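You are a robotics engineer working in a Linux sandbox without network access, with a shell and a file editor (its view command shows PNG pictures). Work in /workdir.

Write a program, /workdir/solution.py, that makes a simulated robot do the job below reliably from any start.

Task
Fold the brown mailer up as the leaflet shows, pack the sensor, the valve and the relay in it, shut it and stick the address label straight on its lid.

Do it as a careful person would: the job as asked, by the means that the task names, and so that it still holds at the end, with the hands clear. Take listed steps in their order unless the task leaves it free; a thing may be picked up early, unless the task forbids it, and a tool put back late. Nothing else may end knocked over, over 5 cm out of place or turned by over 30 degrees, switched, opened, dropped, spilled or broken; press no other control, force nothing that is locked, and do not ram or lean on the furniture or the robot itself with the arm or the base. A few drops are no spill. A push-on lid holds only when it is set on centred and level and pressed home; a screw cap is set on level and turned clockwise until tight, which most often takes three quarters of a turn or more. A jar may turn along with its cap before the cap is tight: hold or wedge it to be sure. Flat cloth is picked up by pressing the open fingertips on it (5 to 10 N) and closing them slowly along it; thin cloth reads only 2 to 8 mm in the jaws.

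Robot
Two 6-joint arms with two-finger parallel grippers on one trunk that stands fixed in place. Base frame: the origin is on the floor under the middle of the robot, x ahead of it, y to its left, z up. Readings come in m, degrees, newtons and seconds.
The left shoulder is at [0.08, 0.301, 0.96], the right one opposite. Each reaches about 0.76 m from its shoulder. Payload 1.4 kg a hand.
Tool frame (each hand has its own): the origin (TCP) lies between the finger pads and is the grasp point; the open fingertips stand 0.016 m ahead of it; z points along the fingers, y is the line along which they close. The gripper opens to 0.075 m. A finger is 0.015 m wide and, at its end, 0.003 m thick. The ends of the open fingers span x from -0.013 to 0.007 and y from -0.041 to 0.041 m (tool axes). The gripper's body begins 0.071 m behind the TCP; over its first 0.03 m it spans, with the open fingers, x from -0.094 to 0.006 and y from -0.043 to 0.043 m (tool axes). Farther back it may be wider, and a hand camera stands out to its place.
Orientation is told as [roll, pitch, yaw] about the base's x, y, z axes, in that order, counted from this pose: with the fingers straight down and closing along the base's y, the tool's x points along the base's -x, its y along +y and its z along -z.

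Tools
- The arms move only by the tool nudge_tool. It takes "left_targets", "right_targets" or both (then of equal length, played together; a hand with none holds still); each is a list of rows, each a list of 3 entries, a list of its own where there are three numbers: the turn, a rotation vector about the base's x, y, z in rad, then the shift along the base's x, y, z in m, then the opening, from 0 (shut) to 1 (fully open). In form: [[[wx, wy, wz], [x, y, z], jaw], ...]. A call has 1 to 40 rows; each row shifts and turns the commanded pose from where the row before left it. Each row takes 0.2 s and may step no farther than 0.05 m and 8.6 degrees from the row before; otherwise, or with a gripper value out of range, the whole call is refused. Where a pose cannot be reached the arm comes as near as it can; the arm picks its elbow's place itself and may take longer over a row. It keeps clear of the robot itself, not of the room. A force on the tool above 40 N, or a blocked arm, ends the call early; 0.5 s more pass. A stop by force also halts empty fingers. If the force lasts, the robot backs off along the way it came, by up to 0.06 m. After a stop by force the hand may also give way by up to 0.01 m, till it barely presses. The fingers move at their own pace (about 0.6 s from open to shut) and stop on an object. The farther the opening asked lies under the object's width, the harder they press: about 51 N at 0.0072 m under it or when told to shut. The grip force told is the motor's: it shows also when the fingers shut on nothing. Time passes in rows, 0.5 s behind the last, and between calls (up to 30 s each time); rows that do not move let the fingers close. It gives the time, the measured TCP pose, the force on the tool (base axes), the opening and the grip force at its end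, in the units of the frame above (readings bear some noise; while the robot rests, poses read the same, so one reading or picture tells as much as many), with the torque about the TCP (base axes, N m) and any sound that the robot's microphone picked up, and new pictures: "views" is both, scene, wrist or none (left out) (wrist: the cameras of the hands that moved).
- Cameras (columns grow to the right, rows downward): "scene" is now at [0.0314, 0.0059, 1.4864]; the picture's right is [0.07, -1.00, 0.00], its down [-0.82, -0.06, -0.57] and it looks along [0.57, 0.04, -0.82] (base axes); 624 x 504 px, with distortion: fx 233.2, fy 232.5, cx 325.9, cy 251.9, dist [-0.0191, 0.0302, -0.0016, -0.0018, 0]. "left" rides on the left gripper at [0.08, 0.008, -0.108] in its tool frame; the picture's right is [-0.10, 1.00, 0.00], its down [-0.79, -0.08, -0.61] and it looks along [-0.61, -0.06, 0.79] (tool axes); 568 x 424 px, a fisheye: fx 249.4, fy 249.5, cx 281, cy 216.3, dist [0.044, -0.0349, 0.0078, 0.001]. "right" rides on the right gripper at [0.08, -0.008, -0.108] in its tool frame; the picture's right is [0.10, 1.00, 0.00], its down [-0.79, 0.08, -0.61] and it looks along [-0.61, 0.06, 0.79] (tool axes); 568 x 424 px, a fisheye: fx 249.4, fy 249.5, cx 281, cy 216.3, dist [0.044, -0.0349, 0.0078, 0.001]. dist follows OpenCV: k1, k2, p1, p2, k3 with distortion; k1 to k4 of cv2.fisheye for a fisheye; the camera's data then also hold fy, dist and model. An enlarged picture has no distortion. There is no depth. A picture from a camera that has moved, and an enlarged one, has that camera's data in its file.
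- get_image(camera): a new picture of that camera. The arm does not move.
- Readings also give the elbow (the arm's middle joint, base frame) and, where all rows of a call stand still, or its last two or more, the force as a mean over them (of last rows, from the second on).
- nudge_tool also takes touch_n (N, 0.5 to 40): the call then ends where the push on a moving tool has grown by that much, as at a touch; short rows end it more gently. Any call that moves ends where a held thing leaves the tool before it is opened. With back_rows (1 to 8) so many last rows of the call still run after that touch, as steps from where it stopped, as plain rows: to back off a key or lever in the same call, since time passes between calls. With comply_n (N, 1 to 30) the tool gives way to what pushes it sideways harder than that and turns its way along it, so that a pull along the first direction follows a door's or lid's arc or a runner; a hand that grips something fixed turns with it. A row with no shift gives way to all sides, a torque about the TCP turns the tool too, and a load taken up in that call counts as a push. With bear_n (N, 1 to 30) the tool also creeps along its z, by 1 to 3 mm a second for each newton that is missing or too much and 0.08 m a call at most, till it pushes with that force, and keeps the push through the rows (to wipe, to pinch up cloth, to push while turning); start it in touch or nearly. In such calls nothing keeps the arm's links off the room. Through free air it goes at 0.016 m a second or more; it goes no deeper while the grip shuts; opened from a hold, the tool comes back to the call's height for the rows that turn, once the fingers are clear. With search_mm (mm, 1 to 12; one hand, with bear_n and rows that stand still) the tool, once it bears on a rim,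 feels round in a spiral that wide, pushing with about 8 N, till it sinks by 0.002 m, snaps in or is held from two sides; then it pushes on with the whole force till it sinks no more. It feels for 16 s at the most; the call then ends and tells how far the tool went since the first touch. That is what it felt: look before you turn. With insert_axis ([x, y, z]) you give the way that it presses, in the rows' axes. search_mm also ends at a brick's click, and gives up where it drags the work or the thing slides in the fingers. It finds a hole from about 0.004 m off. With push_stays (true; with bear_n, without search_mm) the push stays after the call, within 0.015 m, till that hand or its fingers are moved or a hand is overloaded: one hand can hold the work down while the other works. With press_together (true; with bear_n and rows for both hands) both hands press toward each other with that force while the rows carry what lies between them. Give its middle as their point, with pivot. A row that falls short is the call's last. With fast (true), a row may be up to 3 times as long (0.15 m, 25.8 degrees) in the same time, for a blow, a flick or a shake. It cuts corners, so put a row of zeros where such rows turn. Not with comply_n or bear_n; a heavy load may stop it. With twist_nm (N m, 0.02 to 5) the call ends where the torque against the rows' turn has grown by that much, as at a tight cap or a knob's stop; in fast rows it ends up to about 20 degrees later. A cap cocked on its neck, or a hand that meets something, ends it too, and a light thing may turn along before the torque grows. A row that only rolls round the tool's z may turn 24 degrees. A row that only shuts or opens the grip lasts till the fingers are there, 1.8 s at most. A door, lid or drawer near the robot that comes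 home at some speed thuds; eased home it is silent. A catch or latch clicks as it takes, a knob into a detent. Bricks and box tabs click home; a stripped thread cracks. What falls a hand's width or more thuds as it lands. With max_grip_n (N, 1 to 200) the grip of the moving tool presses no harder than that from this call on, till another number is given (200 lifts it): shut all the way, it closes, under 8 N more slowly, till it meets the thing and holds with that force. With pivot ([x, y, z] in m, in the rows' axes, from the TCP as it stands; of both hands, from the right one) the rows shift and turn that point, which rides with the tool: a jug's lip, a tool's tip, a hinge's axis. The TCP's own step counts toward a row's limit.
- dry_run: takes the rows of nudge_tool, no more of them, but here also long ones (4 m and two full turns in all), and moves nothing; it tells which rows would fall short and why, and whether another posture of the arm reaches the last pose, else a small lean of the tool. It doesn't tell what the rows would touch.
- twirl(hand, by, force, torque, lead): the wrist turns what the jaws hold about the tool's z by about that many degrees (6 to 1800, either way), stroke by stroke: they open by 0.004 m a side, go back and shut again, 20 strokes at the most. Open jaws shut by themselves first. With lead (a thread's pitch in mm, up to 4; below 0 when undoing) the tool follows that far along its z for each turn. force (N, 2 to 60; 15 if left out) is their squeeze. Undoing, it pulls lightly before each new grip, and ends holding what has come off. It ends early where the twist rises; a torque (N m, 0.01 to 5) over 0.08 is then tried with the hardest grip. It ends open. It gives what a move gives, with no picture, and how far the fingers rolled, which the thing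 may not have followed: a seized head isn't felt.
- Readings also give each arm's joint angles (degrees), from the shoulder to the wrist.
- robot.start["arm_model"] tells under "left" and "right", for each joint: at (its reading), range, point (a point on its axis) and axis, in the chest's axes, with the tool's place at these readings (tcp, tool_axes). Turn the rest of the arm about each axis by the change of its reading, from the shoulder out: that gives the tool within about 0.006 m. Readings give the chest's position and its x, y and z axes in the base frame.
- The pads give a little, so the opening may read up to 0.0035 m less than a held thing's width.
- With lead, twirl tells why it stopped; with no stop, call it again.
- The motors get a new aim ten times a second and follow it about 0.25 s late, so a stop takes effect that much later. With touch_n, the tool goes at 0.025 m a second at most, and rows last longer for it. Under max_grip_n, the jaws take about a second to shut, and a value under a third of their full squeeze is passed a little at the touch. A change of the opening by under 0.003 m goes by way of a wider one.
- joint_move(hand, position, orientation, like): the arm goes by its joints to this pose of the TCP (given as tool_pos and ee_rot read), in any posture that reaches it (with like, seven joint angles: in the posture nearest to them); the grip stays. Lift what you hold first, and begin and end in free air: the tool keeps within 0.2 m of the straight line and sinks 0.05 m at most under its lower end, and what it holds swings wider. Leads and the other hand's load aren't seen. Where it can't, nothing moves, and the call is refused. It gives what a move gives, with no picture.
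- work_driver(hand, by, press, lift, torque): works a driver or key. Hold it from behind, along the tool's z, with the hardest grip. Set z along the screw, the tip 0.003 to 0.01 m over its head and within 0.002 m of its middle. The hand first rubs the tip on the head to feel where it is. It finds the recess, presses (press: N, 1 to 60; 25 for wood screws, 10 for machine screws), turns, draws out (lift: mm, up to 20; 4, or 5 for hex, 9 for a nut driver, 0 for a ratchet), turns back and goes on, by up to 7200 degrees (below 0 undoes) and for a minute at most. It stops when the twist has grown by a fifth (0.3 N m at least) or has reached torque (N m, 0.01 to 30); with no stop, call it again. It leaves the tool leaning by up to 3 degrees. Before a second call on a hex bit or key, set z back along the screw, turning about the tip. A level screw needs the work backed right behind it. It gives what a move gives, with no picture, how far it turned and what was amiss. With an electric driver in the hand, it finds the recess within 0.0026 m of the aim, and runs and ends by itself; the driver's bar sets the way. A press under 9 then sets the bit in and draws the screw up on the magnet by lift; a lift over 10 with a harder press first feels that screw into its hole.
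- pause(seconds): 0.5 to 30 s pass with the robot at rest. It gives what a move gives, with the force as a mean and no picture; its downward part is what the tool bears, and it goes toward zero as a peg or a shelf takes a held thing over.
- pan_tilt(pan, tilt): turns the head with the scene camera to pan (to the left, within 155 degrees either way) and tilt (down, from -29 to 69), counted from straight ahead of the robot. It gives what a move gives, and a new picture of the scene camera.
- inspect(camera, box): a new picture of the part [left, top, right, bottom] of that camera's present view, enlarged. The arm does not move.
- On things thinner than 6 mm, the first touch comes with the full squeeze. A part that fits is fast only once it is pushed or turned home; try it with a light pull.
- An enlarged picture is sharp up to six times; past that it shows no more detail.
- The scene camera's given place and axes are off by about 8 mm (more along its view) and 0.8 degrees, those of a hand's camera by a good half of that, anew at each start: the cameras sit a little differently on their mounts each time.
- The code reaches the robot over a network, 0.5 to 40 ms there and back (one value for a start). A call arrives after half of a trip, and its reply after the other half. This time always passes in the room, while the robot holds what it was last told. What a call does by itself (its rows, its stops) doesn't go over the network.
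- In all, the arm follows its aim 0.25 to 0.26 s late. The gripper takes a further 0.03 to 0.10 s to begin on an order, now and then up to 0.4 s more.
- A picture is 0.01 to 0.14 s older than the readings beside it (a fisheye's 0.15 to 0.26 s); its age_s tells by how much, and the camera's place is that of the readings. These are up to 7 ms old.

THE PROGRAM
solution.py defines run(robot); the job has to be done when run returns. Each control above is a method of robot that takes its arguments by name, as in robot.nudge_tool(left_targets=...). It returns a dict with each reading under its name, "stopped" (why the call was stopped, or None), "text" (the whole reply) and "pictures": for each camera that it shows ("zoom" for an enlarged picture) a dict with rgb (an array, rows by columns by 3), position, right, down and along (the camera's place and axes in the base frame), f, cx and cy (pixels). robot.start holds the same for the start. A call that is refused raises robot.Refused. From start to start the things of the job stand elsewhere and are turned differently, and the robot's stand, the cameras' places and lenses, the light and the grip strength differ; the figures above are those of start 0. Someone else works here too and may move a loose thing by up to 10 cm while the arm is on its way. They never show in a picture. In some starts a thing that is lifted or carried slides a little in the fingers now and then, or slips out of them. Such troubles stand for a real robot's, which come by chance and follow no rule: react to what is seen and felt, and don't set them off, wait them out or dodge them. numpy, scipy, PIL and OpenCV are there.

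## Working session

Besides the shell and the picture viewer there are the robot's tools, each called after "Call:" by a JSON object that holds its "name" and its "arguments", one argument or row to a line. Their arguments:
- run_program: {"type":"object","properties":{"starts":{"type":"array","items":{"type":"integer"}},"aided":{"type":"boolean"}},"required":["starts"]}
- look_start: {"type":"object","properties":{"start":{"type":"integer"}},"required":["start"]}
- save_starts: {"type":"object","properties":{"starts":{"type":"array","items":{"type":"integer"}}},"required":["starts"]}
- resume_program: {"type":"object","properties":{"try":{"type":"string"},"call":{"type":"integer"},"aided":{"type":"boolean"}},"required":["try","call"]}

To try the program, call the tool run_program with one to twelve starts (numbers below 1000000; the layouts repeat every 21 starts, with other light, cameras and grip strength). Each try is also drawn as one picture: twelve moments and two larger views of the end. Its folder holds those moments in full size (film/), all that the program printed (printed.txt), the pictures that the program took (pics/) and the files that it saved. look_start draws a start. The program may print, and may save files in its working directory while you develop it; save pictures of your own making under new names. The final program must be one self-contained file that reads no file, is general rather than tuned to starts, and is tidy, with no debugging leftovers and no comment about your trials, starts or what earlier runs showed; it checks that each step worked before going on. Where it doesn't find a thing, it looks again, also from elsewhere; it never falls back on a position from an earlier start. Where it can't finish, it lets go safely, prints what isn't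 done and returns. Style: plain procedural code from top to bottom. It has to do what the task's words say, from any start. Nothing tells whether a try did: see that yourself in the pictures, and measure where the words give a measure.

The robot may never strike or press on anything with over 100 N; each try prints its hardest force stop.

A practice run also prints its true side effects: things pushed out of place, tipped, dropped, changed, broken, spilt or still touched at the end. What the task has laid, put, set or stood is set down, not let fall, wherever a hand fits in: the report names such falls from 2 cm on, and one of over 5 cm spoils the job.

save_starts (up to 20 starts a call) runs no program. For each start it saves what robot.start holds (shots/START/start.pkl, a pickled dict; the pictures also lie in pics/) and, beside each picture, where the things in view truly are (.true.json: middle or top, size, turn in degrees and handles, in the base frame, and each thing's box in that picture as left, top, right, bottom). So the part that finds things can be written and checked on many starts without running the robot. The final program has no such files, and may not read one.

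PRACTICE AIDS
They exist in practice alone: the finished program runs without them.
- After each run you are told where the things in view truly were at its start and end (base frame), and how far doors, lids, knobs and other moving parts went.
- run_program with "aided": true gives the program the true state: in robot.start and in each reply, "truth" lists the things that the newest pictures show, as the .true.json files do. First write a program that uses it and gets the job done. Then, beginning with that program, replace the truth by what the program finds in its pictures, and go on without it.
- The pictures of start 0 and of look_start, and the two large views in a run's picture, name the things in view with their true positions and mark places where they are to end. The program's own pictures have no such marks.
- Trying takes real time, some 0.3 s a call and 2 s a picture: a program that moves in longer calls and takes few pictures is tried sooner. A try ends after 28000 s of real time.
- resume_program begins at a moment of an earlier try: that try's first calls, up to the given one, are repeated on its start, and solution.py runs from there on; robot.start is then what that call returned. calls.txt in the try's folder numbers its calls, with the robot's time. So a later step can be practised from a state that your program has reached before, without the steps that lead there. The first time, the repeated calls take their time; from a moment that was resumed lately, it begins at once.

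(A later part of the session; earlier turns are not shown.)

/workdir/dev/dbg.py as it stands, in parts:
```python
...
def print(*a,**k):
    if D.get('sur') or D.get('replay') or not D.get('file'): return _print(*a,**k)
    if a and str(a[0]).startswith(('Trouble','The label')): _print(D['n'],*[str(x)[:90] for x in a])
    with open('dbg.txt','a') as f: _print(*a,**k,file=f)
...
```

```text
truly, parts that move: brown mailer right lid wing turns from 90 (shut) to 0 (open) degrees: -0 at the start, -0 to 172 on the way, 91.3 at the end; brown mailer right front ear turns from 90 (shut) to 0 (open) degrees: -0 at the start, -78.8 to 172 on the way, 89.5 at the end; brown mailer right inner wall turns from 90 (shut) to 0 (open) degrees: -0 at the start, -0.1 to 112.7 on the way, 91.8 at the end; brown mailer tuck flap turns from 90 (shut) to 0 (open) degrees: -0 at the start, -0 to 118.5 on the way, 80.7 at the end; brown mailer lid turns from 90 (shut) to 0 (open) degrees: -0 at the start, -22.8 to 98.1 on the way, 98 at the end; brown mailer right wall top turns from 90 (shut) to 0 (open) degrees: -0 at the start, -0.1 to 91.3 on the way, 87.6 at the end; brown mailer right back ear turns from 90 (shut) to 0 (open) degrees: -0 at the start, -0 to 172 on the way, 89.5 at the end; brown mailer right outer wall turns from 90 (shut) to 0 (open) degrees: -0 at the start, -0 to 90.4 on the way, 89.5 at the end
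Trouble: the lid does not stay shut
The label lies 9 mm and 0.4 degrees off its place.
The mailer is folded, packed, shut and labelled.

start 69: the program ran to its end; ended at 1025 s after 534 calls; force stops 0; side effects: none; picture: runs/071_start69/film.png
truly, at the start (base frame, m): brown mailer middle [0.448, -0.119, 0.741], turned 51.0 degrees; sensor middle [0.36, 0.202, 0.748], turned 98.0 degrees; brown mailer inside top [0.445, -0.116, 0.743], turned 51.0 degrees; valve middle [0.519, 0.158, 0.749], turned 111.0 degrees; relay middle [0.578, 0.236, 0.75], turned -174.0 degrees; address label middle [0.571, -0.378, 0.815], turned -83.0 degrees; brown mailer left inner wall middle [0.323, -0.271, 0.741], turned to 0.0 degrees (shut 90.0, open 0.0); brown mailer left wall top middle [0.345, -0.244, 0.741], turned to 0.0 degrees (shut 90.0, open 0.0); brown mailer left outer wall middle [0.368, -0.216, 0.741], turned to -0.0 degrees (shut 90.0, open 0.0); brown mailer left front ear middle [0.444, -0.266, 0.741], turned to -0.0 degrees (shut 90.0, open 0.0); brown mailer left back ear middle [0.305, -0.152, 0.741], turned to 0.0 degrees (shut 90.0, open 0.0); label feeder middle [0.608, -0.373, 0.777], turned -83.0 degrees
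truly, at the end (base frame, m): brown mailer middle [0.4, -0.008, 0.741], turned -93.0 degrees; address label middle [0.402, -0.035, 0.806], turned -94.0 degrees; brown mailer right wall top middle [0.395, -0.098, 0.807], turned to 86.1 degrees (shut 90.0, open 0.0); brown mailer right front ear middle [0.362, -0.096, 0.773], turned to 89.5 degrees (shut 90.0, open 0.0); brown mailer right outer wall middle [0.395, -0.101, 0.774], turned to 89.6 degrees (shut 90.0, open 0.0); brown mailer right inner wall middle [0.395, -0.094, 0.775], turned to 93.3 degrees (shut 90.0, open 0.0); brown mailer right lid wing middle [0.403, -0.09, 0.78], turned to 90.8 degrees (shut 90.0, open 0.0); brown mailer right back ear middle [0.43, -0.1, 0.775], turned to 89.5 degrees (shut 90.0, open 0.0); label feeder middle [0.608, -0.373, 0.777], turned -83.0 degrees; brown mailer left wall top middle [0.405, 0.082, 0.806], turned to 93.0 degrees (shut 90.0, open 0.0); brown mailer left front ear middle [0.372, 0.084, 0.773], turned to 89.5 degrees (shut 90.0, open 0.0); brown mailer left outer wall middle [0.405, 0.085, 0.774], turned to 89.6 degrees (shut 90.0, open 0.0); brown mailer left inner wall middle [0.405, 0.078, 0.774], turned to 86.4 degrees (shut 90.0, open 0.0); brown mailer left lid wing middle [0.412, 0.074, 0.78], turned to 89.1 degrees (shut 90.0, open 0.0); brown mailer left back ear middle [0.441, 0.08, 0.775], turned to 89.5 degrees (shut 90.0, open 0.0); brown mailer lid middle [0.407, -0.008, 0.804], turned to 97.1 degrees (shut 90.0, open 0.0)
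truly, parts that move: brown mailer left inner wall turns from 90 (shut) to 0 (open) degrees: 0 at the start, 0 to 112.1 on the way, 86.4 at the end; brown mailer left wall top turns from 90 (shut) to 0 (open) degrees: 0 at the start, 0 to 98.9 on the way, 93 at the end; brown mailer left outer wall turns from 90 (shut) to 0 (open) degrees: -0 at the start, -0 to 90.4 on the way, 89.6 at the end; brown mailer left front ear turns from 90 (shut) to 0 (open) degrees: -0 at the start, -78.9 to 172 on the way, 89.5 at the end; brown mailer left back ear turns from 90 (shut) to 0 (open) degrees: 0 at the start, 0 to 172 on the way, 89.5 at the end; brown mailer back wall turns from 90 (shut) to 0 (open) degrees: -0 at the start, -1 to 91.2 on the way, 85.2 at the end; brown mailer right back ear turns from 90 (shut) to 0 (open) degrees: 0 at the start, 0 to 172 on the way, 89.5 at the end; brown mailer lid turns from 90 (shut) to 0 (open) degrees: -0 at the start, -23.5 to 97.1 on the way, 97.1 at the end
Trouble: the lid does not stay shut
The label lies 9 mm and 1.0 degrees off its place.
The mailer is folded, packed, shut and labelled.

start 77: the program ran to its end; ended at 965 s after 501 calls; force stops 0; side effects: none; picture: runs/071_start77/film.png
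truly, at the start (base frame, m): brown mailer middle [0.447, -0.108, 0.741], turned 44.0 degrees; sensor middle [0.609, 0.274, 0.748], turned 51.0 degrees; brown mailer inside top [0.444, -0.105, 0.743], turned 44.0 degrees; valve middle [0.401, 0.317, 0.749], turned -56.0 degrees; relay middle [0.31, 0.216, 0.75], turned 101.0 degrees; address label middle [0.462, -0.415, 0.815], turned -70.0 degrees; brown mailer left back ear middle [0.3, -0.123, 0.741], turned to 0.0 degrees (shut 90.0, open 0.0); brown mailer left outer wall middle [0.356, -0.195, 0.741], turned to -0.0 degrees (shut 90.0, open 0.0); brown mailer left lid wing middle [0.244, -0.05, 0.741], turned to 0.0 degrees (shut 90.0, open 0.0); brown mailer left wall top middle [0.33, -0.22, 0.741], turned to 0.0 degrees (shut 90.0, open 0.0); brown mailer back wall middle [0.383, -0.042, 0.741], turned to -0.0 degrees (shut 90.0, open 0.0); brown mailer left inner wall middle [0.304, -0.244, 0.741], turned to 0.0 degrees (shut 90.0, open 0.0); brown mailer lid middle [0.321, 0.023, 0.741], turned to -0.0 degrees (shut 90.0, open 0.0); brown mailer left front ear middle [0.425, -0.253, 0.741], turned to -0.0 degrees (shut 90.0, open 0.0); brown mailer front wall middle [0.51, -0.174, 0.741], turned to 0.0 degrees (shut 90.0, open 0.0); brown mailer tuck flap middle [0.261, 0.085, 0.741], turned to -0.0 degrees (shut 90.0, open 0.0)
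truly, at the end (base frame, m): brown mailer middle [0.39, -0.023, 0.741], turned -88.0 degrees; address label middle [0.389, -0.037, 0.806], turned -87.0 degrees; label feeder middle [0.497, -0.402, 0.777], turned -70.0 degrees; brown mailer right wall top middle [0.392, -0.113, 0.807], turned to 83.7 degrees (shut 90.0, open 0.0); brown mailer right front ear middle [0.359, -0.114, 0.773], turned to 89.5 degrees (shut 90.0, open 0.0); brown mailer right outer wall middle [0.392, -0.117, 0.774], turned to 89.6 degrees (shut 90.0, open 0.0); brown mailer right inner wall middle [0.392, -0.11, 0.775], turned to 95.7 degrees (shut 90.0, open 0.0); brown mailer right lid wing middle [0.394, -0.104, 0.78], turned to 91.5 degrees (shut 90.0, open 0.0); brown mailer left wall top middle [0.387, 0.067, 0.807], turned to 87.1 degrees (shut 90.0, open 0.0); brown mailer left front ear middle [0.353, 0.066, 0.773], turned to 89.5 degrees (shut 90.0, open 0.0); brown mailer left outer wall middle [0.387, 0.07, 0.774], turned to 89.6 degrees (shut 90.0, open 0.0); brown mailer left inner wall middle [0.387, 0.063, 0.775], turned to 92.3 degrees (shut 90.0, open 0.0); brown mailer left lid wing middle [0.389, 0.059, 0.78], turned to 89.3 degrees (shut 90.0, open 0.0); brown mailer front wall middle [0.33, -0.025, 0.774], turned to 88.4 degrees (shut 90.0, open 0.0); brown mailer tuck flap middle [0.334, -0.025, 0.773], turned to 87.2 degrees (shut 90.0, open 0.0); brown mailer lid middle [0.391, -0.023, 0.804], turned to 92.3 degrees (shut 90.0, open 0.0)
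truly, parts that move: brown mailer left back ear turns from 90 (shut) to 0 (open) degrees: 0 at the start, 0 to 172 on the way, 89.5 at the end; brown mailer left outer wall turns from 90 (shut) to 0 (open) degrees: -0 at the start, -0 to 90.4 on the way, 89.6 at the end; brown mailer left lid wing turns from 90 (shut) to 0 (open) degrees: 0 at the start, -1.1 to 172 on the way, 89.3 at the end; brown mailer left wall top turns from 90 (shut) to 0 (open) degrees: 0 at the start, 0 to 99.4 on the way, 87.1 at the end; brown mailer back wall turns from 90 (shut) to 0 (open) degrees: -0 at the start, -0.3 to 91.2 on the way, 90 at the end; brown mailer left inner wall turns from 90 (shut) to 0 (open) degrees: 0 at the start, 0 to 109.9 on the way, 92.3 at the end; brown mailer lid turns from 90 (shut) to 0 (open) degrees: -0 at the start, -22.6 to 92.3 on the way, 92.3 at the end; brown mailer left front ear turns from 90 (shut) to 0 (open) degrees: -0 at the start, -78 to 172 on the way, 89.5 at the end
The label lies 5 mm and 1.2 degrees off its place.
The mailer is folded, packed, shut and labelled.

start 84: the program ran to its end; ended at 945 s after 487 calls; force stops 0; side effects: none; picture: runs/071_start84/film.png
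truly, at the start (base frame, m): brown mailer middle [0.409, 0.076, 0.741], turned -54.0 degrees; sensor middle [0.376, 0.499, 0.748], turned 24.0 degrees; brown mailer inside top [0.413, 0.078, 0.743], turned -54.0 degrees; valve middle [0.571, 0.357, 0.749], turned 37.0 degrees; relay middle [0.295, 0.419, 0.75], turned 100.0 degrees; address label middle [0.511, -0.193, 0.815], turned -111.0 degrees; brown mailer left inner wall middle [0.293, 0.235, 0.741], turned to 0.0 degrees (shut 90.0, open 0.0); brown mailer left wall top middle [0.314, 0.207, 0.741], turned to 0.0 degrees (shut 90.0, open 0.0); brown mailer left outer wall middle [0.335, 0.178, 0.741], turned to -0.0 degrees (shut 90.0, open 0.0); brown mailer left back ear middle [0.413, 0.223, 0.741], turned to 0.0 degrees (shut 90.0, open 0.0); brown mailer left front ear middle [0.268, 0.116, 0.741], turned to -0.0 degrees (shut 90.0, open 0.0); label feeder middle [0.546, -0.206, 0.777], turned -111.0 degrees; brown mailer left lid wing middle [0.493, 0.269, 0.741], turned to 0.0 degrees (shut 90.0, open 0.0); brown mailer back wall middle [0.483, 0.13, 0.741], turned to -0.0 degrees (shut 90.0, open 0.0); brown mailer right front ear middle [0.405, -0.071, 0.741], turned to -0.0 degrees (shut 90.0, open 0.0); brown mailer front wall middle [0.336, 0.022, 0.741], turned to 0.0 degrees (shut 90.0, open 0.0)
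truly, at the end (base frame, m): brown mailer middle [0.41, 0.0, 0.741], turned -92.0 degrees; address label middle [0.412, -0.013, 0.806], turned -90.0 degrees; brown mailer left wall top middle [0.413, 0.09, 0.807], turned to 86.7 degrees (shut 90.0, open 0.0); brown mailer left front ear middle [0.378, 0.091, 0.775], turned to 89.5 degrees (shut 90.0, open 0.0); brown mailer right wall top middle [0.407, -0.09, 0.807], turned to 87.5 degrees (shut 90.0, open 0.0); brown mailer left outer wall middle [0.413, 0.094, 0.774], turned to 89.5 degrees (shut 90.0, open 0.0); brown mailer right front ear middle [0.371, -0.089, 0.775], turned to 89.5 degrees (shut 90.0, open 0.0); brown mailer left inner wall middle [0.413, 0.086, 0.775], turned to 92.7 degrees (shut 90.0, open 0.0); brown mailer left lid wing middle [0.419, 0.082, 0.78], turned to 89.1 degrees (shut 90.0, open 0.0); brown mailer right outer wall middle [0.407, -0.093, 0.774], turned to 89.5 degrees (shut 90.0, open 0.0); label feeder middle [0.547, -0.204, 0.777], turned -113.0 degrees; brown mailer right inner wall middle [0.407, -0.086, 0.775], turned to 91.9 degrees (shut 90.0, open 0.0); brown mailer left back ear middle [0.448, 0.089, 0.774], turned to 89.5 degrees (shut 90.0, open 0.0); brown mailer right lid wing middle [0.413, -0.082, 0.78], turned to 91.3 degrees (shut 90.0, open 0.0); brown mailer right back ear middle [0.441, -0.091, 0.774], turned to 89.5 degrees (shut 90.0, open 0.0); brown mailer front wall middle [0.348, 0.002, 0.774], turned to 84.7 degrees (shut 90.0, open 0.0)
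truly, parts that move: brown mailer left inner wall turns from 90 (shut) to 0 (open) degrees: 0 at the start, 0 to 106.7 on the way, 92.7 at the end; brown mailer left wall top turns from 90 (shut) to 0 (open) degrees: 0 at the start, 0 to 90.6 on the way, 86.7 at the end; brown mailer left outer wall turns from 90 (shut) to 0 (open) degrees: -0 at the start, -0 to 90.4 on the way, 89.5 at the end; brown mailer left back ear turns from 90 (shut) to 0 (open) degrees: 0 at the start, 0 to 172 on the way, 89.5 at the end; brown mailer left front ear turns from 90 (shut) to 0 (open) degrees: -0 at the start, -78.9 to 172 on the way, 89.5 at the end; brown mailer left lid wing turns from 90 (shut) to 0 (open) degrees: 0 at the start, 0 to 172 on the way, 89.1 at the end; brown mailer back wall turns from 90 (shut) to 0 (open) degrees: -0 at the start, -0.2 to 91.2 on the way, 86.6 at the end; brown mailer right front ear turns from 90 (shut) to 0 (open) degrees: -0 at the start, -78.9 to 172 on the way, 89.5 at the end
Trouble: a side flap does not stay up
Trouble: a side flap does not stay up
The label lies 5 mm and 1.8 degrees off its place.
The mailer is folded, packed, shut and labelled.

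start 65: the program ran to its end; ended at 1025 s after 540 calls; force stops 0; side effects: none; picture: runs/071_start65/film.png
truly, at the start (base frame, m): brown mailer middle [0.354, 0.08, 0.741], turned -106.0 degrees; sensor middle [0.54, 0.234, 0.748], turned 23.0 degrees; brown mailer inside top [0.358, 0.079, 0.743], turned -106.0 degrees; valve middle [0.318, 0.438, 0.749], turned -50.0 degrees; relay middle [0.483, 0.371, 0.75], turned -16.0 degrees; address label middle [0.435, -0.265, 0.815], turned -116.0 degrees; brown mailer right front ear middle [0.235, -0.007, 0.741], turned to -0.0 degrees (shut 90.0, open 0.0); brown mailer right outer wall middle [0.319, -0.041, 0.741], turned to -0.0 degrees (shut 90.0, open 0.0); brown mailer right wall top middle [0.31, -0.075, 0.741], turned to 0.0 degrees (shut 90.0, open 0.0); brown mailer right inner wall middle [0.3, -0.109, 0.741], turned to 0.0 degrees (shut 90.0, open 0.0); brown mailer front wall middle [0.267, 0.105, 0.741], turned to 0.0 degrees (shut 90.0, open 0.0); brown mailer right back ear middle [0.409, -0.056, 0.741], turned to 0.0 degrees (shut 90.0, open 0.0); brown mailer back wall middle [0.442, 0.055, 0.741], turned to -0.0 degrees (shut 90.0, open 0.0); brown mailer right lid wing middle [0.5, -0.072, 0.741], turned to 0.0 degrees (shut 90.0, open 0.0); brown mailer left front ear middle [0.3, 0.217, 0.741], turned to -0.0 degrees (shut 90.0, open 0.0); brown mailer left outer wall middle [0.389, 0.201, 0.741], turned to -0.0 degrees (shut 90.0, open 0.0)
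truly, at the end (base frame, m): brown mailer middle [0.394, 0.007, 0.741], turned -89.0 degrees; address label middle [0.394, -0.01, 0.806], turned -88.0 degrees; label feeder middle [0.469, -0.281, 0.777], turned -116.0 degrees; brown mailer left wall top middle [0.392, 0.098, 0.807], turned to 88.5 degrees (shut 90.0, open 0.0); brown mailer left front ear middle [0.356, 0.097, 0.775], turned to 89.5 degrees (shut 90.0, open 0.0); brown mailer right wall top middle [0.396, -0.083, 0.807], turned to 88.4 degrees (shut 90.0, open 0.0); brown mailer left outer wall middle [0.392, 0.101, 0.774], turned to 89.6 degrees (shut 90.0, open 0.0); brown mailer right front ear middle [0.36, -0.084, 0.775], turned to 89.5 degrees (shut 90.0, open 0.0); brown mailer left inner wall middle [0.392, 0.094, 0.775], turned to 90.9 degrees (shut 90.0, open 0.0); brown mailer left lid wing middle [0.396, 0.089, 0.78], turned to 91.2 degrees (shut 90.0, open 0.0); brown mailer right outer wall middle [0.396, -0.086, 0.774], turned to 89.6 degrees (shut 90.0, open 0.0); brown mailer right inner wall middle [0.396, -0.079, 0.775], turned to 90.9 degrees (shut 90.0, open 0.0); brown mailer right lid wing middle [0.4, -0.072, 0.78], turned to 95.4 degrees (shut 90.0, open 0.0); brown mailer front wall middle [0.332, 0.006, 0.774], turned to 84.4 degrees (shut 90.0, open 0.0); brown mailer tuck flap middle [0.339, 0.006, 0.773], turned to 85.4 degrees (shut 90.0, open 0.0); brown mailer lid middle [0.397, 0.008, 0.804], turned to 93.8 degrees (shut 90.0, open 0.0)
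truly, parts that move: brown mailer right front ear turns from 90 (shut) to 0 (open) degrees: -0 at the start, -78.9 to 172 on the way, 89.5 at the end; brown mailer right outer wall turns from 90 (shut) to 0 (open) degrees: -0 at the start, -0.4 to 90.4 on the way, 89.6 at the end; brown mailer right wall top turns from 90 (shut) to 0 (open) degrees: 0 at the start, 0 to 98.7 on the way, 88.4 at the end; brown mailer right inner wall turns from 90 (shut) to 0 (open) degrees: 0 at the start, 0 to 107.4 on the way, 90.9 at the end; brown mailer front wall turns from 90 (shut) to 0 (open) degrees: 0 at the start, 0 to 161.7 on the way, 84.4 at the end; brown mailer right back ear turns from 90 (shut) to 0 (open) degrees: 0 at the start, 0 to 172 on the way, 89.5 at the end; brown mailer back wall turns from 90 (shut) to 0 (open) degrees: -0 at the start, -1.7 to 91.2 on the way, 88.5 at the end; brown mailer right lid wing turns from 90 (shut) to 0 (open) degrees: 0 at the start, 0 to 172 on the way, 95.4 at the end
The label lies 3 mm and 0.2 degrees off its place.
The mailer is folded, packed, shut and labelled.

start 79: the program ran to its end; ended at 577 s after 313 calls; force stops 1, the hardest at 42 N; side effects: none; picture: runs/071_start79/film.png
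truly, at the start (base frame, m): brown mailer middle [0.309, 0.081, 0.741], turned -77.0 degrees; sensor middle [0.476, 0.338, 0.748], turned -85.0 degrees; brown mailer inside top [0.313, 0.082, 0.743], turned -77.0 degrees; valve middle [0.293, 0.368, 0.749], turned 66.0 degrees; relay middle [0.398, 0.353, 0.75], turned -64.0 degrees; address label middle [0.533, -0.23, 0.815], turned -115.0 degrees; brown mailer front wall middle [0.221, 0.06, 0.741], turned to 0.0 degrees (shut 90.0, open 0.0); brown mailer right front ear middle [0.249, -0.053, 0.741], turned to -0.0 degrees (shut 90.0, open 0.0); brown mailer right outer wall middle [0.339, -0.042, 0.741], turned to -0.0 degrees (shut 90.0, open 0.0); brown mailer right wall top middle [0.347, -0.076, 0.741], turned to 0.0 degrees (shut 90.0, open 0.0); brown mailer left inner wall middle [0.263, 0.273, 0.741], turned to 0.0 degrees (shut 90.0, open 0.0); brown mailer left back ear middle [0.37, 0.215, 0.741], turned to 0.0 degrees (shut 90.0, open 0.0); brown mailer left wall top middle [0.272, 0.238, 0.741], turned to 0.0 degrees (shut 90.0, open 0.0); brown mailer back wall middle [0.398, 0.102, 0.741], turned to -0.0 degrees (shut 90.0, open 0.0); brown mailer right inner wall middle [0.355, -0.111, 0.741], turned to 0.0 degrees (shut 90.0, open 0.0); brown mailer right back ear middle [0.424, -0.011, 0.741], turned to 0.0 degrees (shut 90.0, open 0.0)
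truly, at the end (base frame, m): brown mailer middle [0.375, 0.075, 0.741], turned -92.0 degrees; sensor middle [0.476, 0.338, 0.748], turned -85.0 degrees; brown mailer inside top [0.379, 0.075, 0.743], turned -92.0 degrees; valve middle [0.567, 0.297, 0.749], turned 0.0 degrees; relay middle [0.578, 0.381, 0.75], turned 0.0 degrees; address label middle [0.533, -0.23, 0.815], turned -115.0 degrees; brown mailer left inner wall middle [0.38, 0.265, 0.764], turned to -0.4 degrees (shut 90.0, open 0.0); brown mailer left wall top middle [0.38, 0.236, 0.744], turned to 36.1 degrees (shut 90.0, open 0.0); brown mailer left lid wing middle [0.45, 0.179, 0.864], turned to 0.2 degrees (shut 90.0, open 0.0); brown mailer left front ear middle [0.346, 0.166, 0.772], turned to 90.9 degrees (shut 90.0, open 0.0); brown mailer left outer wall middle [0.379, 0.201, 0.741], turned to 0.0 degrees (shut 90.0, open 0.0); brown mailer left back ear middle [0.414, 0.162, 0.775], turned to 94.3 degrees (shut 90.0, open 0.0); brown mailer front wall middle [0.317, 0.077, 0.774], turned to 91.2 degrees (shut 90.0, open 0.0); brown mailer tuck flap middle [0.456, 0.073, 0.949], turned to 0.0 degrees (shut 90.0, open 0.0); brown mailer lid middle [0.447, 0.073, 0.863], turned to -0.1 degrees (shut 90.0, open 0.0); label feeder middle [0.567, -0.246, 0.777], turned -115.0 degrees
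truly, parts that move: brown mailer front wall turns from 90 (shut) to 0 (open) degrees: 0 at the start, 0 to 162 on the way, 91.2 at the end; brown mailer right front ear turns from 90 (shut) to 0 (open) degrees: -0 at the start, -78.8 to 172 on the way, 89.5 at the end; brown mailer right outer wall turns from 90 (shut) to 0 (open) degrees: -0 at the start, -0 to 90.4 on the way, 89.6 at the end; brown mailer right wall top turns from 90 (shut) to 0 (open) degrees: 0 at the start, 0 to 97.9 on the way, 88.6 at the end; brown mailer left inner wall turns from 90 (shut) to 0 (open) degrees: 0 at the start, -0.6 to 11.1 on the way, -0.4 at the end; brown mailer left back ear turns from 90 (shut) to 0 (open) degrees: 0 at the start, 0 to 172 on the way, 94.3 at the end; brown mailer left wall top turns from 90 (shut) to 0 (open) degrees: 0 at the start, 0 to 36.4 on the way, 36.1 at the end; brown mailer back wall turns from 90 (shut) to 0 (open) degrees: -0 at the start, -0.1 to 90.1 on the way, 84.1 at the end
Trouble: a side wall does not stay down
Trouble: a side wall does not stay down
Trouble: a side wall does not stay down
Trouble: a side wall does not stay down
Not done: the second side wall, placing the box, packing the valve, packing the relay, packing the sensor, placing the packed box, the wings, squaring the wings, the tuck flap, shutting the lid, the label

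start 81: the program ran to its end; ended at 907 s after 470 calls; force stops 0; side effects: none; picture: runs/071_start81/film.png
truly, at the start (base frame, m): brown mailer middle [0.328, 0.038, 0.741], turned -60.0 degrees; sensor middle [0.407, 0.38, 0.748], turned 40.0 degrees; brown mailer inside top [0.332, 0.04, 0.743], turned -60.0 degrees; valve middle [0.319, 0.337, 0.749], turned -57.0 degrees; relay middle [0.505, 0.307, 0.75], turned -98.0 degrees; address label middle [0.465, -0.396, 0.815], turned -53.0 degrees; brown mailer front wall middle [0.249, -0.008, 0.741], turned to 0.0 degrees (shut 90.0, open 0.0); brown mailer right front ear middle [0.308, -0.108, 0.741], turned to -0.0 degrees (shut 90.0, open 0.0); brown mailer left back ear middle [0.349, 0.183, 0.741], turned to 0.0 degrees (shut 90.0, open 0.0); brown mailer left inner wall middle [0.23, 0.209, 0.741], turned to 0.0 degrees (shut 90.0, open 0.0); brown mailer left wall top middle [0.248, 0.178, 0.741], turned to -0.0 degrees (shut 90.0, open 0.0); brown mailer left outer wall middle [0.266, 0.147, 0.741], turned to -0.0 degrees (shut 90.0, open 0.0); brown mailer right outer wall middle [0.391, -0.072, 0.741], turned to -0.0 degrees (shut 90.0, open 0.0); brown mailer left lid wing middle [0.433, 0.22, 0.741], turned to 0.0 degrees (shut 90.0, open 0.0); brown mailer left front ear middle [0.192, 0.094, 0.741], turned to -0.0 degrees (shut 90.0, open 0.0); brown mailer right wall top middle [0.409, -0.103, 0.741], turned to 0.0 degrees (shut 90.0, open 0.0)
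truly, at the end (base frame, m): brown mailer middle [0.395, -0.036, 0.741], turned -89.0 degrees; address label middle [0.399, -0.052, 0.805], turned -87.0 degrees; label feeder middle [0.495, -0.373, 0.777], turned -53.0 degrees; brown mailer right wall top middle [0.397, -0.126, 0.807], turned to 88.3 degrees (shut 90.0, open 0.0); brown mailer right front ear middle [0.362, -0.127, 0.775], turned to 89.5 degrees (shut 90.0, open 0.0); brown mailer right outer wall middle [0.397, -0.129, 0.774], turned to 89.5 degrees (shut 90.0, open 0.0); brown mailer right inner wall middle [0.397, -0.122, 0.775], turned to 91.1 degrees (shut 90.0, open 0.0); brown mailer right lid wing middle [0.406, -0.117, 0.78], turned to 91.4 degrees (shut 90.0, open 0.0); brown mailer right back ear middle [0.433, -0.125, 0.775], turned to 89.5 degrees (shut 90.0, open 0.0); brown mailer left wall top middle [0.393, 0.054, 0.807], turned to 86.6 degrees (shut 90.0, open 0.0); brown mailer left front ear middle [0.358, 0.053, 0.775], turned to 89.5 degrees (shut 90.0, open 0.0); brown mailer left outer wall middle [0.393, 0.058, 0.774], turned to 89.5 degrees (shut 90.0, open 0.0); brown mailer left inner wall middle [0.393, 0.051, 0.775], turned to 92.7 degrees (shut 90.0, open 0.0); brown mailer left lid wing middle [0.402, 0.047, 0.78], turned to 89.3 degrees (shut 90.0, open 0.0); brown mailer left back ear middle [0.429, 0.055, 0.775], turned to 89.5 degrees (shut 90.0, open 0.0); brown mailer front wall middle [0.334, -0.037, 0.774], turned to 85.5 degrees (shut 90.0, open 0.0)
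truly, parts that move: brown mailer front wall turns from 90 (shut) to 0 (open) degrees: 0 at the start, 0 to 161.6 on the way, 85.5 at the end; brown mailer right front ear turns from 90 (shut) to 0 (open) degrees: -0 at the start, -78.8 to 172 on the way, 89.5 at the end; brown mailer left back ear turns from 90 (shut) to 0 (open) degrees: 0 at the start, 0 to 172 on the way, 89.5 at the end; brown mailer left inner wall turns from 90 (shut) to 0 (open) degrees: 0 at the start, 0 to 112.3 on the way, 92.7 at the end; brown mailer left wall top turns from 90 (shut) to 0 (open) degrees: -0 at the start, -0 to 98.5 on the way, 86.6 at the end; brown mailer left outer wall turns from 90 (shut) to 0 (open) degrees: -0 at the start, -0 to 90.4 on the way, 89.5 at the end; brown mailer right outer wall turns from 90 (shut) to 0 (open) degrees: -0 at the start, -0 to 90.4 on the way, 89.5 at the end; brown mailer left lid wing turns from 90 (shut) to 0 (open) degrees: 0 at the start, 0 to 172 on the way, 89.3 at the end
The label lies 4 mm and 1.4 degrees off its place.
The mailer is folded, packed, shut and labelled.

start 64: the program ran to its end; ended at 916 s after 479 calls; force stops 0; side effects: none; picture: runs/071_start64/film.png
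truly, at the start (base frame, m): brown mailer middle [0.411, 0.009, 0.741], turned -79.0 degrees; sensor middle [0.532, 0.277, 0.748], turned 169.0 degrees; brown mailer inside top [0.415, 0.01, 0.743], turned -79.0 degrees; valve middle [0.412, 0.402, 0.749], turned -170.0 degrees; relay middle [0.496, 0.401, 0.75], turned -95.0 degrees; address label middle [0.513, -0.358, 0.815], turned -112.0 degrees; brown mailer left inner wall middle [0.375, 0.203, 0.741], turned to 0.0 degrees (shut 90.0, open 0.0); brown mailer left wall top middle [0.381, 0.168, 0.741], turned to 0.0 degrees (shut 90.0, open 0.0); brown mailer left front ear middle [0.301, 0.107, 0.741], turned to -0.0 degrees (shut 90.0, open 0.0); brown mailer left outer wall middle [0.388, 0.133, 0.741], turned to -0.0 degrees (shut 90.0, open 0.0); label feeder middle [0.548, -0.372, 0.777], turned -112.0 degrees; brown mailer left back ear middle [0.478, 0.14, 0.741], turned to 0.0 degrees (shut 90.0, open 0.0); brown mailer right inner wall middle [0.447, -0.185, 0.741], turned to 0.0 degrees (shut 90.0, open 0.0); brown mailer front wall middle [0.321, -0.008, 0.741], turned to 0.0 degrees (shut 90.0, open 0.0); brown mailer right front ear middle [0.343, -0.122, 0.741], turned to -0.0 degrees (shut 90.0, open 0.0); brown mailer right wall top middle [0.44, -0.15, 0.741], turned to 0.0 degrees (shut 90.0, open 0.0)
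truly, at the end (base frame, m): brown mailer middle [0.391, -0.011, 0.741], turned -94.0 degrees; address label middle [0.39, -0.03, 0.806], turned -93.0 degrees; label feeder middle [0.548, -0.372, 0.777], turned -112.0 degrees; brown mailer right wall top middle [0.384, -0.101, 0.807], turned to 86.7 degrees (shut 90.0, open 0.0); brown mailer right front ear middle [0.352, -0.098, 0.773], turned to 89.5 degrees (shut 90.0, open 0.0); brown mailer right outer wall middle [0.384, -0.104, 0.774], turned to 89.6 degrees (shut 90.0, open 0.0); brown mailer right inner wall middle [0.385, -0.097, 0.775], turned to 92.6 degrees (shut 90.0, open 0.0); brown mailer right lid wing middle [0.387, -0.092, 0.78], turned to 91.4 degrees (shut 90.0, open 0.0); brown mailer left wall top middle [0.398, 0.079, 0.807], turned to 87.4 degrees (shut 90.0, open 0.0); brown mailer left front ear middle [0.366, 0.081, 0.773], turned to 89.6 degrees (shut 90.0, open 0.0); brown mailer left outer wall middle [0.399, 0.082, 0.774], turned to 89.6 degrees (shut 90.0, open 0.0); brown mailer left inner wall middle [0.398, 0.075, 0.775], turned to 92.0 degrees (shut 90.0, open 0.0); brown mailer left lid wing middle [0.4, 0.071, 0.78], turned to 89.2 degrees (shut 90.0, open 0.0); brown mailer lid middle [0.393, -0.011, 0.804], turned to 92.2 degrees (shut 90.0, open 0.0); brown mailer front wall middle [0.332, -0.007, 0.774], turned to 89.7 degrees (shut 90.0, open 0.0); brown mailer tuck flap middle [0.336, -0.007, 0.773], turned to 87.3 degrees (shut 90.0, open 0.0)
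truly, parts that move: brown mailer left inner wall turns from 90 (shut) to 0 (open) degrees: 0 at the start, 0 to 110.3 on the way, 92 at the end; brown mailer left wall top turns from 90 (shut) to 0 (open) degrees: 0 at the start, 0 to 99.2 on the way, 87.4 at the end; brown mailer left front ear turns from 90 (shut) to 0 (open) degrees: -0 at the start, -78.8 to 172 on the way, 89.6 at the end; brown mailer left outer wall turns from 90 (shut) to 0 (open) degrees: -0 at the start, -0 to 90.4 on the way, 89.6 at the end; brown mailer left back ear turns from 90 (shut) to 0 (open) degrees: 0 at the start, 0 to 172 on the way, 89.5 at the end; brown mailer right inner wall turns from 90 (shut) to 0 (open) degrees: 0 at the start, 0 to 115.6 on the way, 92.6 at the end; brown mailer front wall turns from 90 (shut) to 0 (open) degrees: 0 at the start, 0 to 161.7 on the way, 89.7 at the end; brown mailer right front ear turns from 90 (shut) to 0 (open) degrees: -0 at the start, -78.8 to 172 on the way, 89.5 at the end
The label lies 1 mm and 1.5 degrees off its place.
The mailer is folded, packed, shut and labelled.

start 70: the program ran to its end; ended at 874 s after 449 calls; force stops 0; side effects: none; picture: runs/071_start70/film.png
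truly, at the start (base frame, m): brown mailer middle [0.338, -0.001, 0.741], turned -98.0 degrees; sensor middle [0.521, 0.182, 0.748], turned -88.0 degrees; brown mailer inside top [0.342, -0.001, 0.743], turned -98.0 degrees; valve middle [0.513, 0.368, 0.749], turned 58.0 degrees; relay middle [0.464, 0.457, 0.75], turned -83.0 degrees; address label middle [0.506, -0.354, 0.815], turned -60.0 degrees; brown mailer front wall middle [0.248, 0.012, 0.741], turned to 0.0 degrees (shut 90.0, open 0.0); brown mailer right front ear middle [0.233, -0.103, 0.741], turned to -0.0 degrees (shut 90.0, open 0.0); brown mailer right outer wall middle [0.321, -0.126, 0.741], turned to -0.0 degrees (shut 90.0, open 0.0); brown mailer right wall top middle [0.315, -0.161, 0.741], turned to 0.0 degrees (shut 90.0, open 0.0); brown mailer left front ear middle [0.265, 0.127, 0.741], turned to -0.0 degrees (shut 90.0, open 0.0); brown mailer back wall middle [0.429, -0.014, 0.741], turned to -0.0 degrees (shut 90.0, open 0.0); brown mailer right inner wall middle [0.31, -0.196, 0.741], turned to 0.0 degrees (shut 90.0, open 0.0); brown mailer right back ear middle [0.411, -0.129, 0.741], turned to 0.0 degrees (shut 90.0, open 0.0); brown mailer left outer wall middle [0.356, 0.124, 0.741], turned to -0.0 degrees (shut 90.0, open 0.0); brown mailer left wall top middle [0.361, 0.159, 0.741], turned to 0.0 degrees (shut 90.0, open 0.0)
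truly, at the end (base frame, m): brown mailer middle [0.394, -0.007, 0.741], turned -94.0 degrees; address label middle [0.396, -0.027, 0.806], turned -95.0 degrees; label feeder middle [0.539, -0.335, 0.777], turned -60.0 degrees; brown mailer right wall top middle [0.388, -0.097, 0.807], turned to 88.1 degrees (shut 90.0, open 0.0); brown mailer right front ear middle [0.353, -0.094, 0.774], turned to 89.5 degrees (shut 90.0, open 0.0); brown mailer right outer wall middle [0.388, -0.1, 0.774], turned to 89.5 degrees (shut 90.0, open 0.0); brown mailer right inner wall middle [0.388, -0.093, 0.775], turned to 91.3 degrees (shut 90.0, open 0.0); brown mailer right lid wing middle [0.396, -0.089, 0.78], turned to 90.8 degrees (shut 90.0, open 0.0); brown mailer right back ear middle [0.423, -0.099, 0.775], turned to 89.5 degrees (shut 90.0, open 0.0); brown mailer left wall top middle [0.401, 0.083, 0.807], turned to 88.7 degrees (shut 90.0, open 0.0); brown mailer left front ear middle [0.366, 0.086, 0.774], turned to 89.5 degrees (shut 90.0, open 0.0); brown mailer left outer wall middle [0.401, 0.087, 0.774], turned to 89.5 degrees (shut 90.0, open 0.0); brown mailer left inner wall middle [0.4, 0.08, 0.775], turned to 90.6 degrees (shut 90.0, open 0.0); brown mailer left lid wing middle [0.408, 0.075, 0.78], turned to 89.2 degrees (shut 90.0, open 0.0); brown mailer left back ear middle [0.436, 0.081, 0.775], turned to 89.5 degrees (shut 90.0, open 0.0); brown mailer lid middle [0.402, -0.007, 0.804], turned to 97.4 degrees (shut 90.0, open 0.0)
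truly, parts that move: brown mailer front wall turns from 90 (shut) to 0 (open) degrees: 0 at the start, 0 to 162 on the way, 86.1 at the end; brown mailer right front ear turns from 90 (shut) to 0 (open) degrees: -0 at the start, -78.9 to 172 on the way, 89.5 at the end; brown mailer right outer wall turns from 90 (shut) to 0 (open) degrees: -0 at the start, -0 to 90.4 on the way, 89.5 at the end; brown mailer right wall top turns from 90 (shut) to 0 (open) degrees: 0 at the start, 0 to 91 on the way, 88.1 at the end; brown mailer left front ear turns from 90 (shut) to 0 (open) degrees: -0 at the start, -78.9 to 172 on the way, 89.5 at the end; brown mailer back wall turns from 90 (shut) to 0 (open) degrees: -0 at the start, -0.7 to 91.2 on the way, 84.8 at the end; brown mailer right inner wall turns from 90 (shut) to 0 (open) degrees: 0 at the start, 0 to 115.3 on the way, 91.3 at the end; brown mailer right back ear turns from 90 (shut) to 0 (open) degrees: 0 at the start, 0 to 172 on the way, 89.5 at the end
The label lies 2 mm and 0.6 degrees off its place.
The mailer is folded, packed, shut and labelled.

start 72: the program ran to its end; ended at 1009 s after 539 calls; force stops 0; side effects: none; picture: runs/071_start72/film.png
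truly, at the start (base frame, m): brown mailer middle [0.371, -0.023, 0.741], turned -95.0 degrees; sensor middle [0.407, 0.294, 0.748], turned -88.0 degrees; brown mailer inside top [0.375, -0.024, 0.743], turned -95.0 degrees; valve middle [0.479, 0.212, 0.749], turned -100.0 degrees; relay middle [0.33, 0.267, 0.75], turned 9.0 degrees; address label middle [0.569, -0.414, 0.815], turned -105.0 degrees; brown mailer front wall middle [0.28, -0.015, 0.741], turned to 0.0 degrees (shut 90.0, open 0.0); brown mailer right front ear middle [0.271, -0.131, 0.741], turned to -0.0 degrees (shut 90.0, open 0.0); brown mailer left front ear middle [0.292, 0.1, 0.741], turned to -0.0 degrees (shut 90.0, open 0.0); brown mailer right outer wall middle [0.36, -0.149, 0.741], turned to -0.0 degrees (shut 90.0, open 0.0); brown mailer left inner wall middle [0.389, 0.173, 0.741], turned to 0.0 degrees (shut 90.0, open 0.0); brown mailer left wall top middle [0.386, 0.138, 0.741], turned to 0.0 degrees (shut 90.0, open 0.0); brown mailer right wall top middle [0.357, -0.185, 0.741], turned to 0.0 degrees (shut 90.0, open 0.0); brown mailer left outer wall middle [0.383, 0.102, 0.741], turned to -0.0 degrees (shut 90.0, open 0.0); brown mailer right inner wall middle [0.353, -0.22, 0.741], turned to 0.0 degrees (shut 90.0, open 0.0); brown mailer back wall middle [0.463, -0.032, 0.741], turned to -0.0 degrees (shut 90.0, open 0.0)
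truly, at the end (base frame, m): brown mailer middle [0.391, -0.018, 0.741], turned -91.0 degrees; address label middle [0.389, -0.039, 0.806], turned -91.0 degrees; brown mailer right wall top middle [0.389, -0.108, 0.807], turned to 87.9 degrees (shut 90.0, open 0.0); brown mailer right front ear middle [0.354, -0.108, 0.775], turned to 89.5 degrees (shut 90.0, open 0.0); brown mailer right outer wall middle [0.389, -0.112, 0.774], turned to 89.6 degrees (shut 90.0, open 0.0); brown mailer right inner wall middle [0.39, -0.105, 0.775], turned to 91.5 degrees (shut 90.0, open 0.0); brown mailer right lid wing middle [0.394, -0.1, 0.78], turned to 90.6 degrees (shut 90.0, open 0.0); brown mailer right back ear middle [0.423, -0.109, 0.773], turned to 89.5 degrees (shut 90.0, open 0.0); brown mailer left wall top middle [0.392, 0.072, 0.807], turned to 87.1 degrees (shut 90.0, open 0.0); label feeder middle [0.605, -0.423, 0.777], turned -105.0 degrees; brown mailer left front ear middle [0.356, 0.072, 0.775], turned to 89.5 degrees (shut 90.0, open 0.0); brown mailer left outer wall middle [0.392, 0.075, 0.774], turned to 89.6 degrees (shut 90.0, open 0.0); brown mailer left inner wall middle [0.392, 0.068, 0.775], turned to 92.2 degrees (shut 90.0, open 0.0); brown mailer left lid wing middle [0.396, 0.064, 0.78], turned to 90.6 degrees (shut 90.0, open 0.0); brown mailer left back ear middle [0.426, 0.072, 0.773], turned to 89.5 degrees (shut 90.0, open 0.0); brown mailer front wall middle [0.328, -0.017, 0.774], turned to 84.2 degrees (shut 90.0, open 0.0)
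truly, parts that move: brown mailer front wall turns from 90 (shut) to 0 (open) degrees: 0 at the start, 0 to 161.7 on the way, 84.2 at the end; brown mailer right front ear turns from 90 (shut) to 0 (open) degrees: -0 at the start, -78.6 to 172 on the way, 89.5 at the end; brown mailer left front ear turns from 90 (shut) to 0 (open) degrees: -0 at the start, -78.6 to 172 on the way, 89.5 at the end; brown mailer right outer wall turns from 90 (shut) to 0 (open) degrees: -0 at the start, -0 to 90.4 on the way, 89.6 at the end; brown mailer left inner wall turns from 90 (shut) to 0 (open) degrees: 0 at the start, 0 to 109 on the way, 92.2 at the end; brown mailer left wall top turns from 90 (shut) to 0 (open) degrees: 0 at the start, 0 to 99.4 on the way, 87.1 at the end; brown mailer right wall top turns from 90 (shut) to 0 (open) degrees: 0 at the start, 0 to 90.6 on the way, 87.9 at the end; brown mailer left outer wall turns from 90 (shut) to 0 (open) degrees: -0 at the start, -0 to 90.4 on the way, 89.6 at the end
Trouble: the lid does not stay shut
The label lies 5 mm and 0.5 degrees off its place.
The mailer is folded, packed, shut and labelled.
```

```bash
cd /workdir; ls runs/071_start79 runs/071_start79/film; ls runs/071_start79/pics | grep png | tr '\n' ' '; grep -n -i -E "stop|force" runs/071_start79/calls.txt | head; sed -n 255,313p runs/071_start79/calls.txt | cut -c1-150
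```

```text
runs/071_start79:
calls.txt
film
film.png
pics
printed.txt
solution.py

runs/071_start79/film:
00_0s.png
01_23s.png
02_57s.png
03_79s.png
04_102s.png
05_128s.png
06_187s.png
07_236s.png
08_298s.png
09_367s.png
10_509s.png
11_577s.png
000_left.png 000_right.png 000_scene.png 002_scene.png 003_zoom.png 006_left.png 010_left.png 014_left.png 018_left.png 023_right.png 026_right.png 030_right.png 034_right.png 038_scene.png 039_zoom.png 040_zoom.png 044_left.png 064_zoom.png 068_left.png 088_zoom.png 096_zoom.png 104_zoom.png 107_left.png 120_zoom.png 124_left.png 140_zoom.png 143_left.png 154_zoom.png 163_zoom.png 167_left.png 181_zoom.png 184_right.png 199_zoom.png 202_right.png 212_zoom.png 215_left.png 226_zoom.png 229_right.png 237_zoom.png 240_right.png 250_zoom.png 257_zoom.png 263_zoom.png 266_zoom.png 273_zoom.png 276_zoom.png 282_zoom.png 287_zoom.png 301_zoom.png 304_left.png 338_zoom.png 342_zoom.png 344_zoom.png 349_zoom.png 351_zoom.png 355_zoom.png 357_zoom.png 255 482.2 s nudge_tool
256 485.1 s nudge_tool
257 488.9 s nudge_tool
258 488.9 s inspect
259 492.5 s nudge_tool
260 493.5 s pause
261 493.5 s get_image
262 496.7 s nudge_tool
263 497.4 s nudge_tool
264 498.1 s nudge_tool
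265 498.9 s nudge_tool
266 501.2 s nudge_tool
267 504.3 s nudge_tool
268 508.5 s nudge_tool
269 511.5 s nudge_tool
270 513.8 s nudge_tool
271 517.8 s nudge_tool
272 520.3 s nudge_tool
273 522.5 s nudge_tool
274 523.6 s nudge_tool
275 525.3 s nudge_tool
276 526.4 s nudge_tool
277 528.9 s nudge_tool
278 530.0 s nudge_tool
279 532.1 s nudge_tool
280 533.2 s nudge_tool
281 534.8 s nudge_tool
282 536.8 s nudge_tool
283 539.5 s nudge_tool
284 541.6 s nudge_tool
285 542.7 s nudge_tool
286 544.2 s nudge_tool
287 545.7 s nudge_tool
288 548.4 s nudge_tool
289 550.5 s nudge_tool
290 552.9 s nudge_tool
291 556.2 s nudge_tool
292 559.7 s nudge_tool
293 559.7 s inspect
294 561.8 s nudge_tool
295 562.7 s nudge_tool
296 563.4 s nudge_tool
297 563.4 s inspect
298 564.4 s nudge_tool
299 564.4 s inspect
300 566.4 s nudge_tool
301 567.3 s nudge_tool
302 568.0 s nudge_tool
303 568.0 s inspect
304 568.9 s nudge_tool
305 569.0 s inspect
306 571.0 s nudge_tool
307 572.1 s nudge_tool
308 572.9 s nudge_tool
309 572.9 s inspect
310 573.9 s nudge_tool
311 573.9 s inspect
312 575.9 s nudge_tool
313 576.8 s nudge_tool
```

View /workdir/runs/071_start79/film.png

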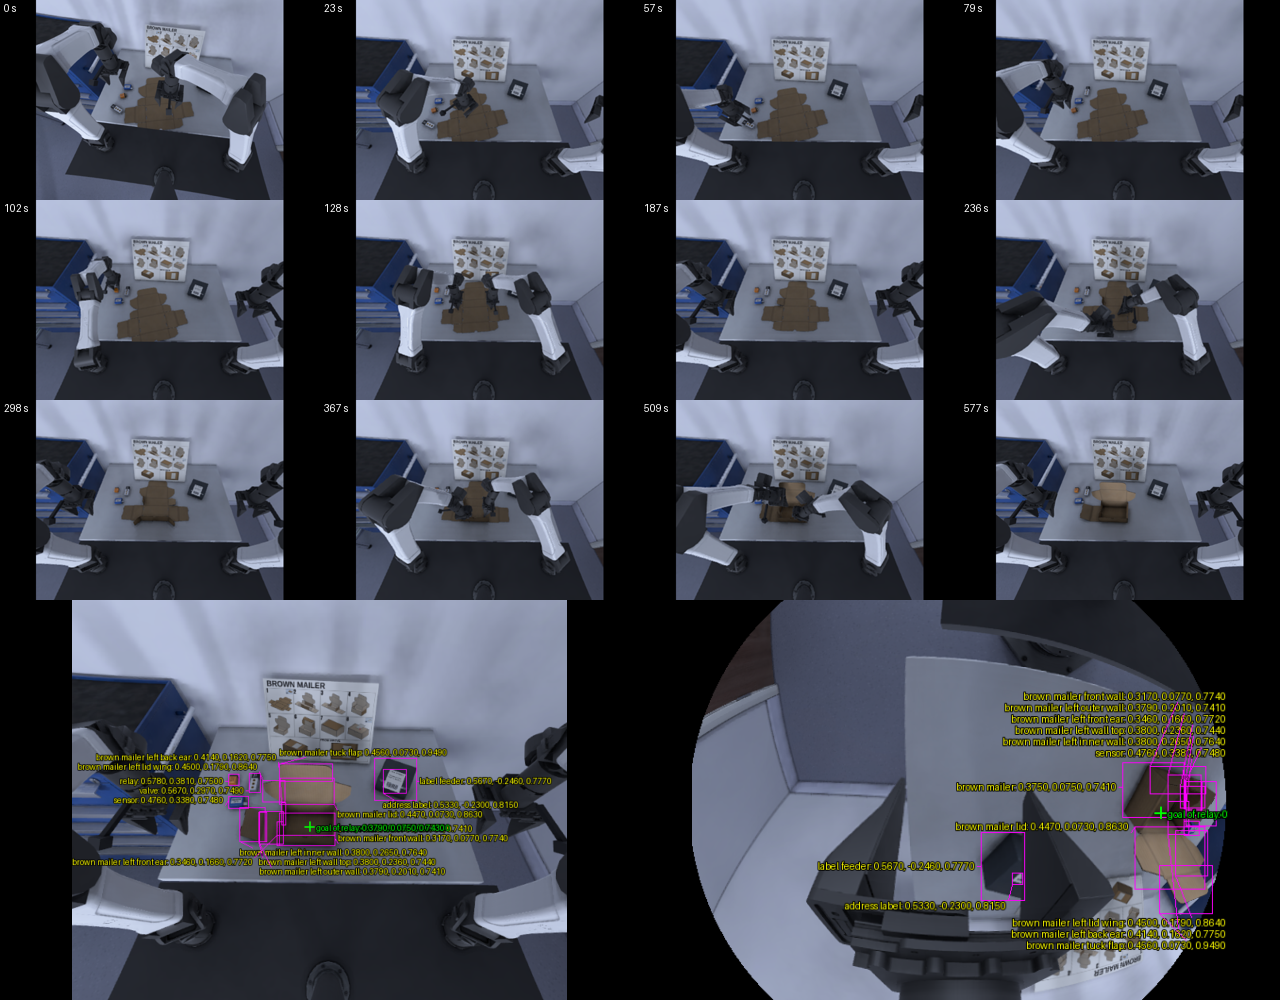

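```bash
cd /workdir && python3 - <<'EOF'
import cv2,numpy as np
d='runs/071_start79/'
I=[cv2.imread(d+f) for f in ('pics/301_zoom.png','pics/304_left.png','film/10_509s.png','pics/338_zoom.png')]
print([i.shape for i in I])
h,w=I[2].shape[:2]; I[2]=I[2][int(h*.3):int(h*.75),int(w*.2):int(w*.75)]
I=[cv2.resize(np.clip(i*(225/np.percentile(i,90)),0,255).astype('u1'),(800,620)) for i in I]
cv2.imwrite('scratch/m.png',np.vstack([np.hstack(I[:2]),np.hstack(I[2:])]))
EOF
cat runs/071_start79/printed.txt; cat runs/071_start79/pics/304_left.json | head -c 900
```

```text
[(503, 624, 3), (424, 568, 3), (400, 640, 3), (503, 624, 3)]
Trouble: a side wall does not stay down
Trouble: a side wall does not stay down
Trouble: a side wall does not stay down
Trouble: a side wall does not stay down
Not done: the second side wall, placing the box, packing the valve, packing the relay, packing the sensor, placing the packed box, the wings, squaring the wings, the tuck flap, shutting the lid, the label
{"position": [0.2964, 0.3926, 0.8522], "right": [0.2732, 0.6318, -0.7254], "down": [0.7244, 0.361, 0.5872], "along": [0.6329, -0.6859, -0.3591], "f": 249.4, "cx": 281.0, "cy": 216.3, "fy": 249.5, "dist": [0.044, -0.0349, 0.0078, 0.001], "model": "fisheye", "age_s": 0.214}
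```

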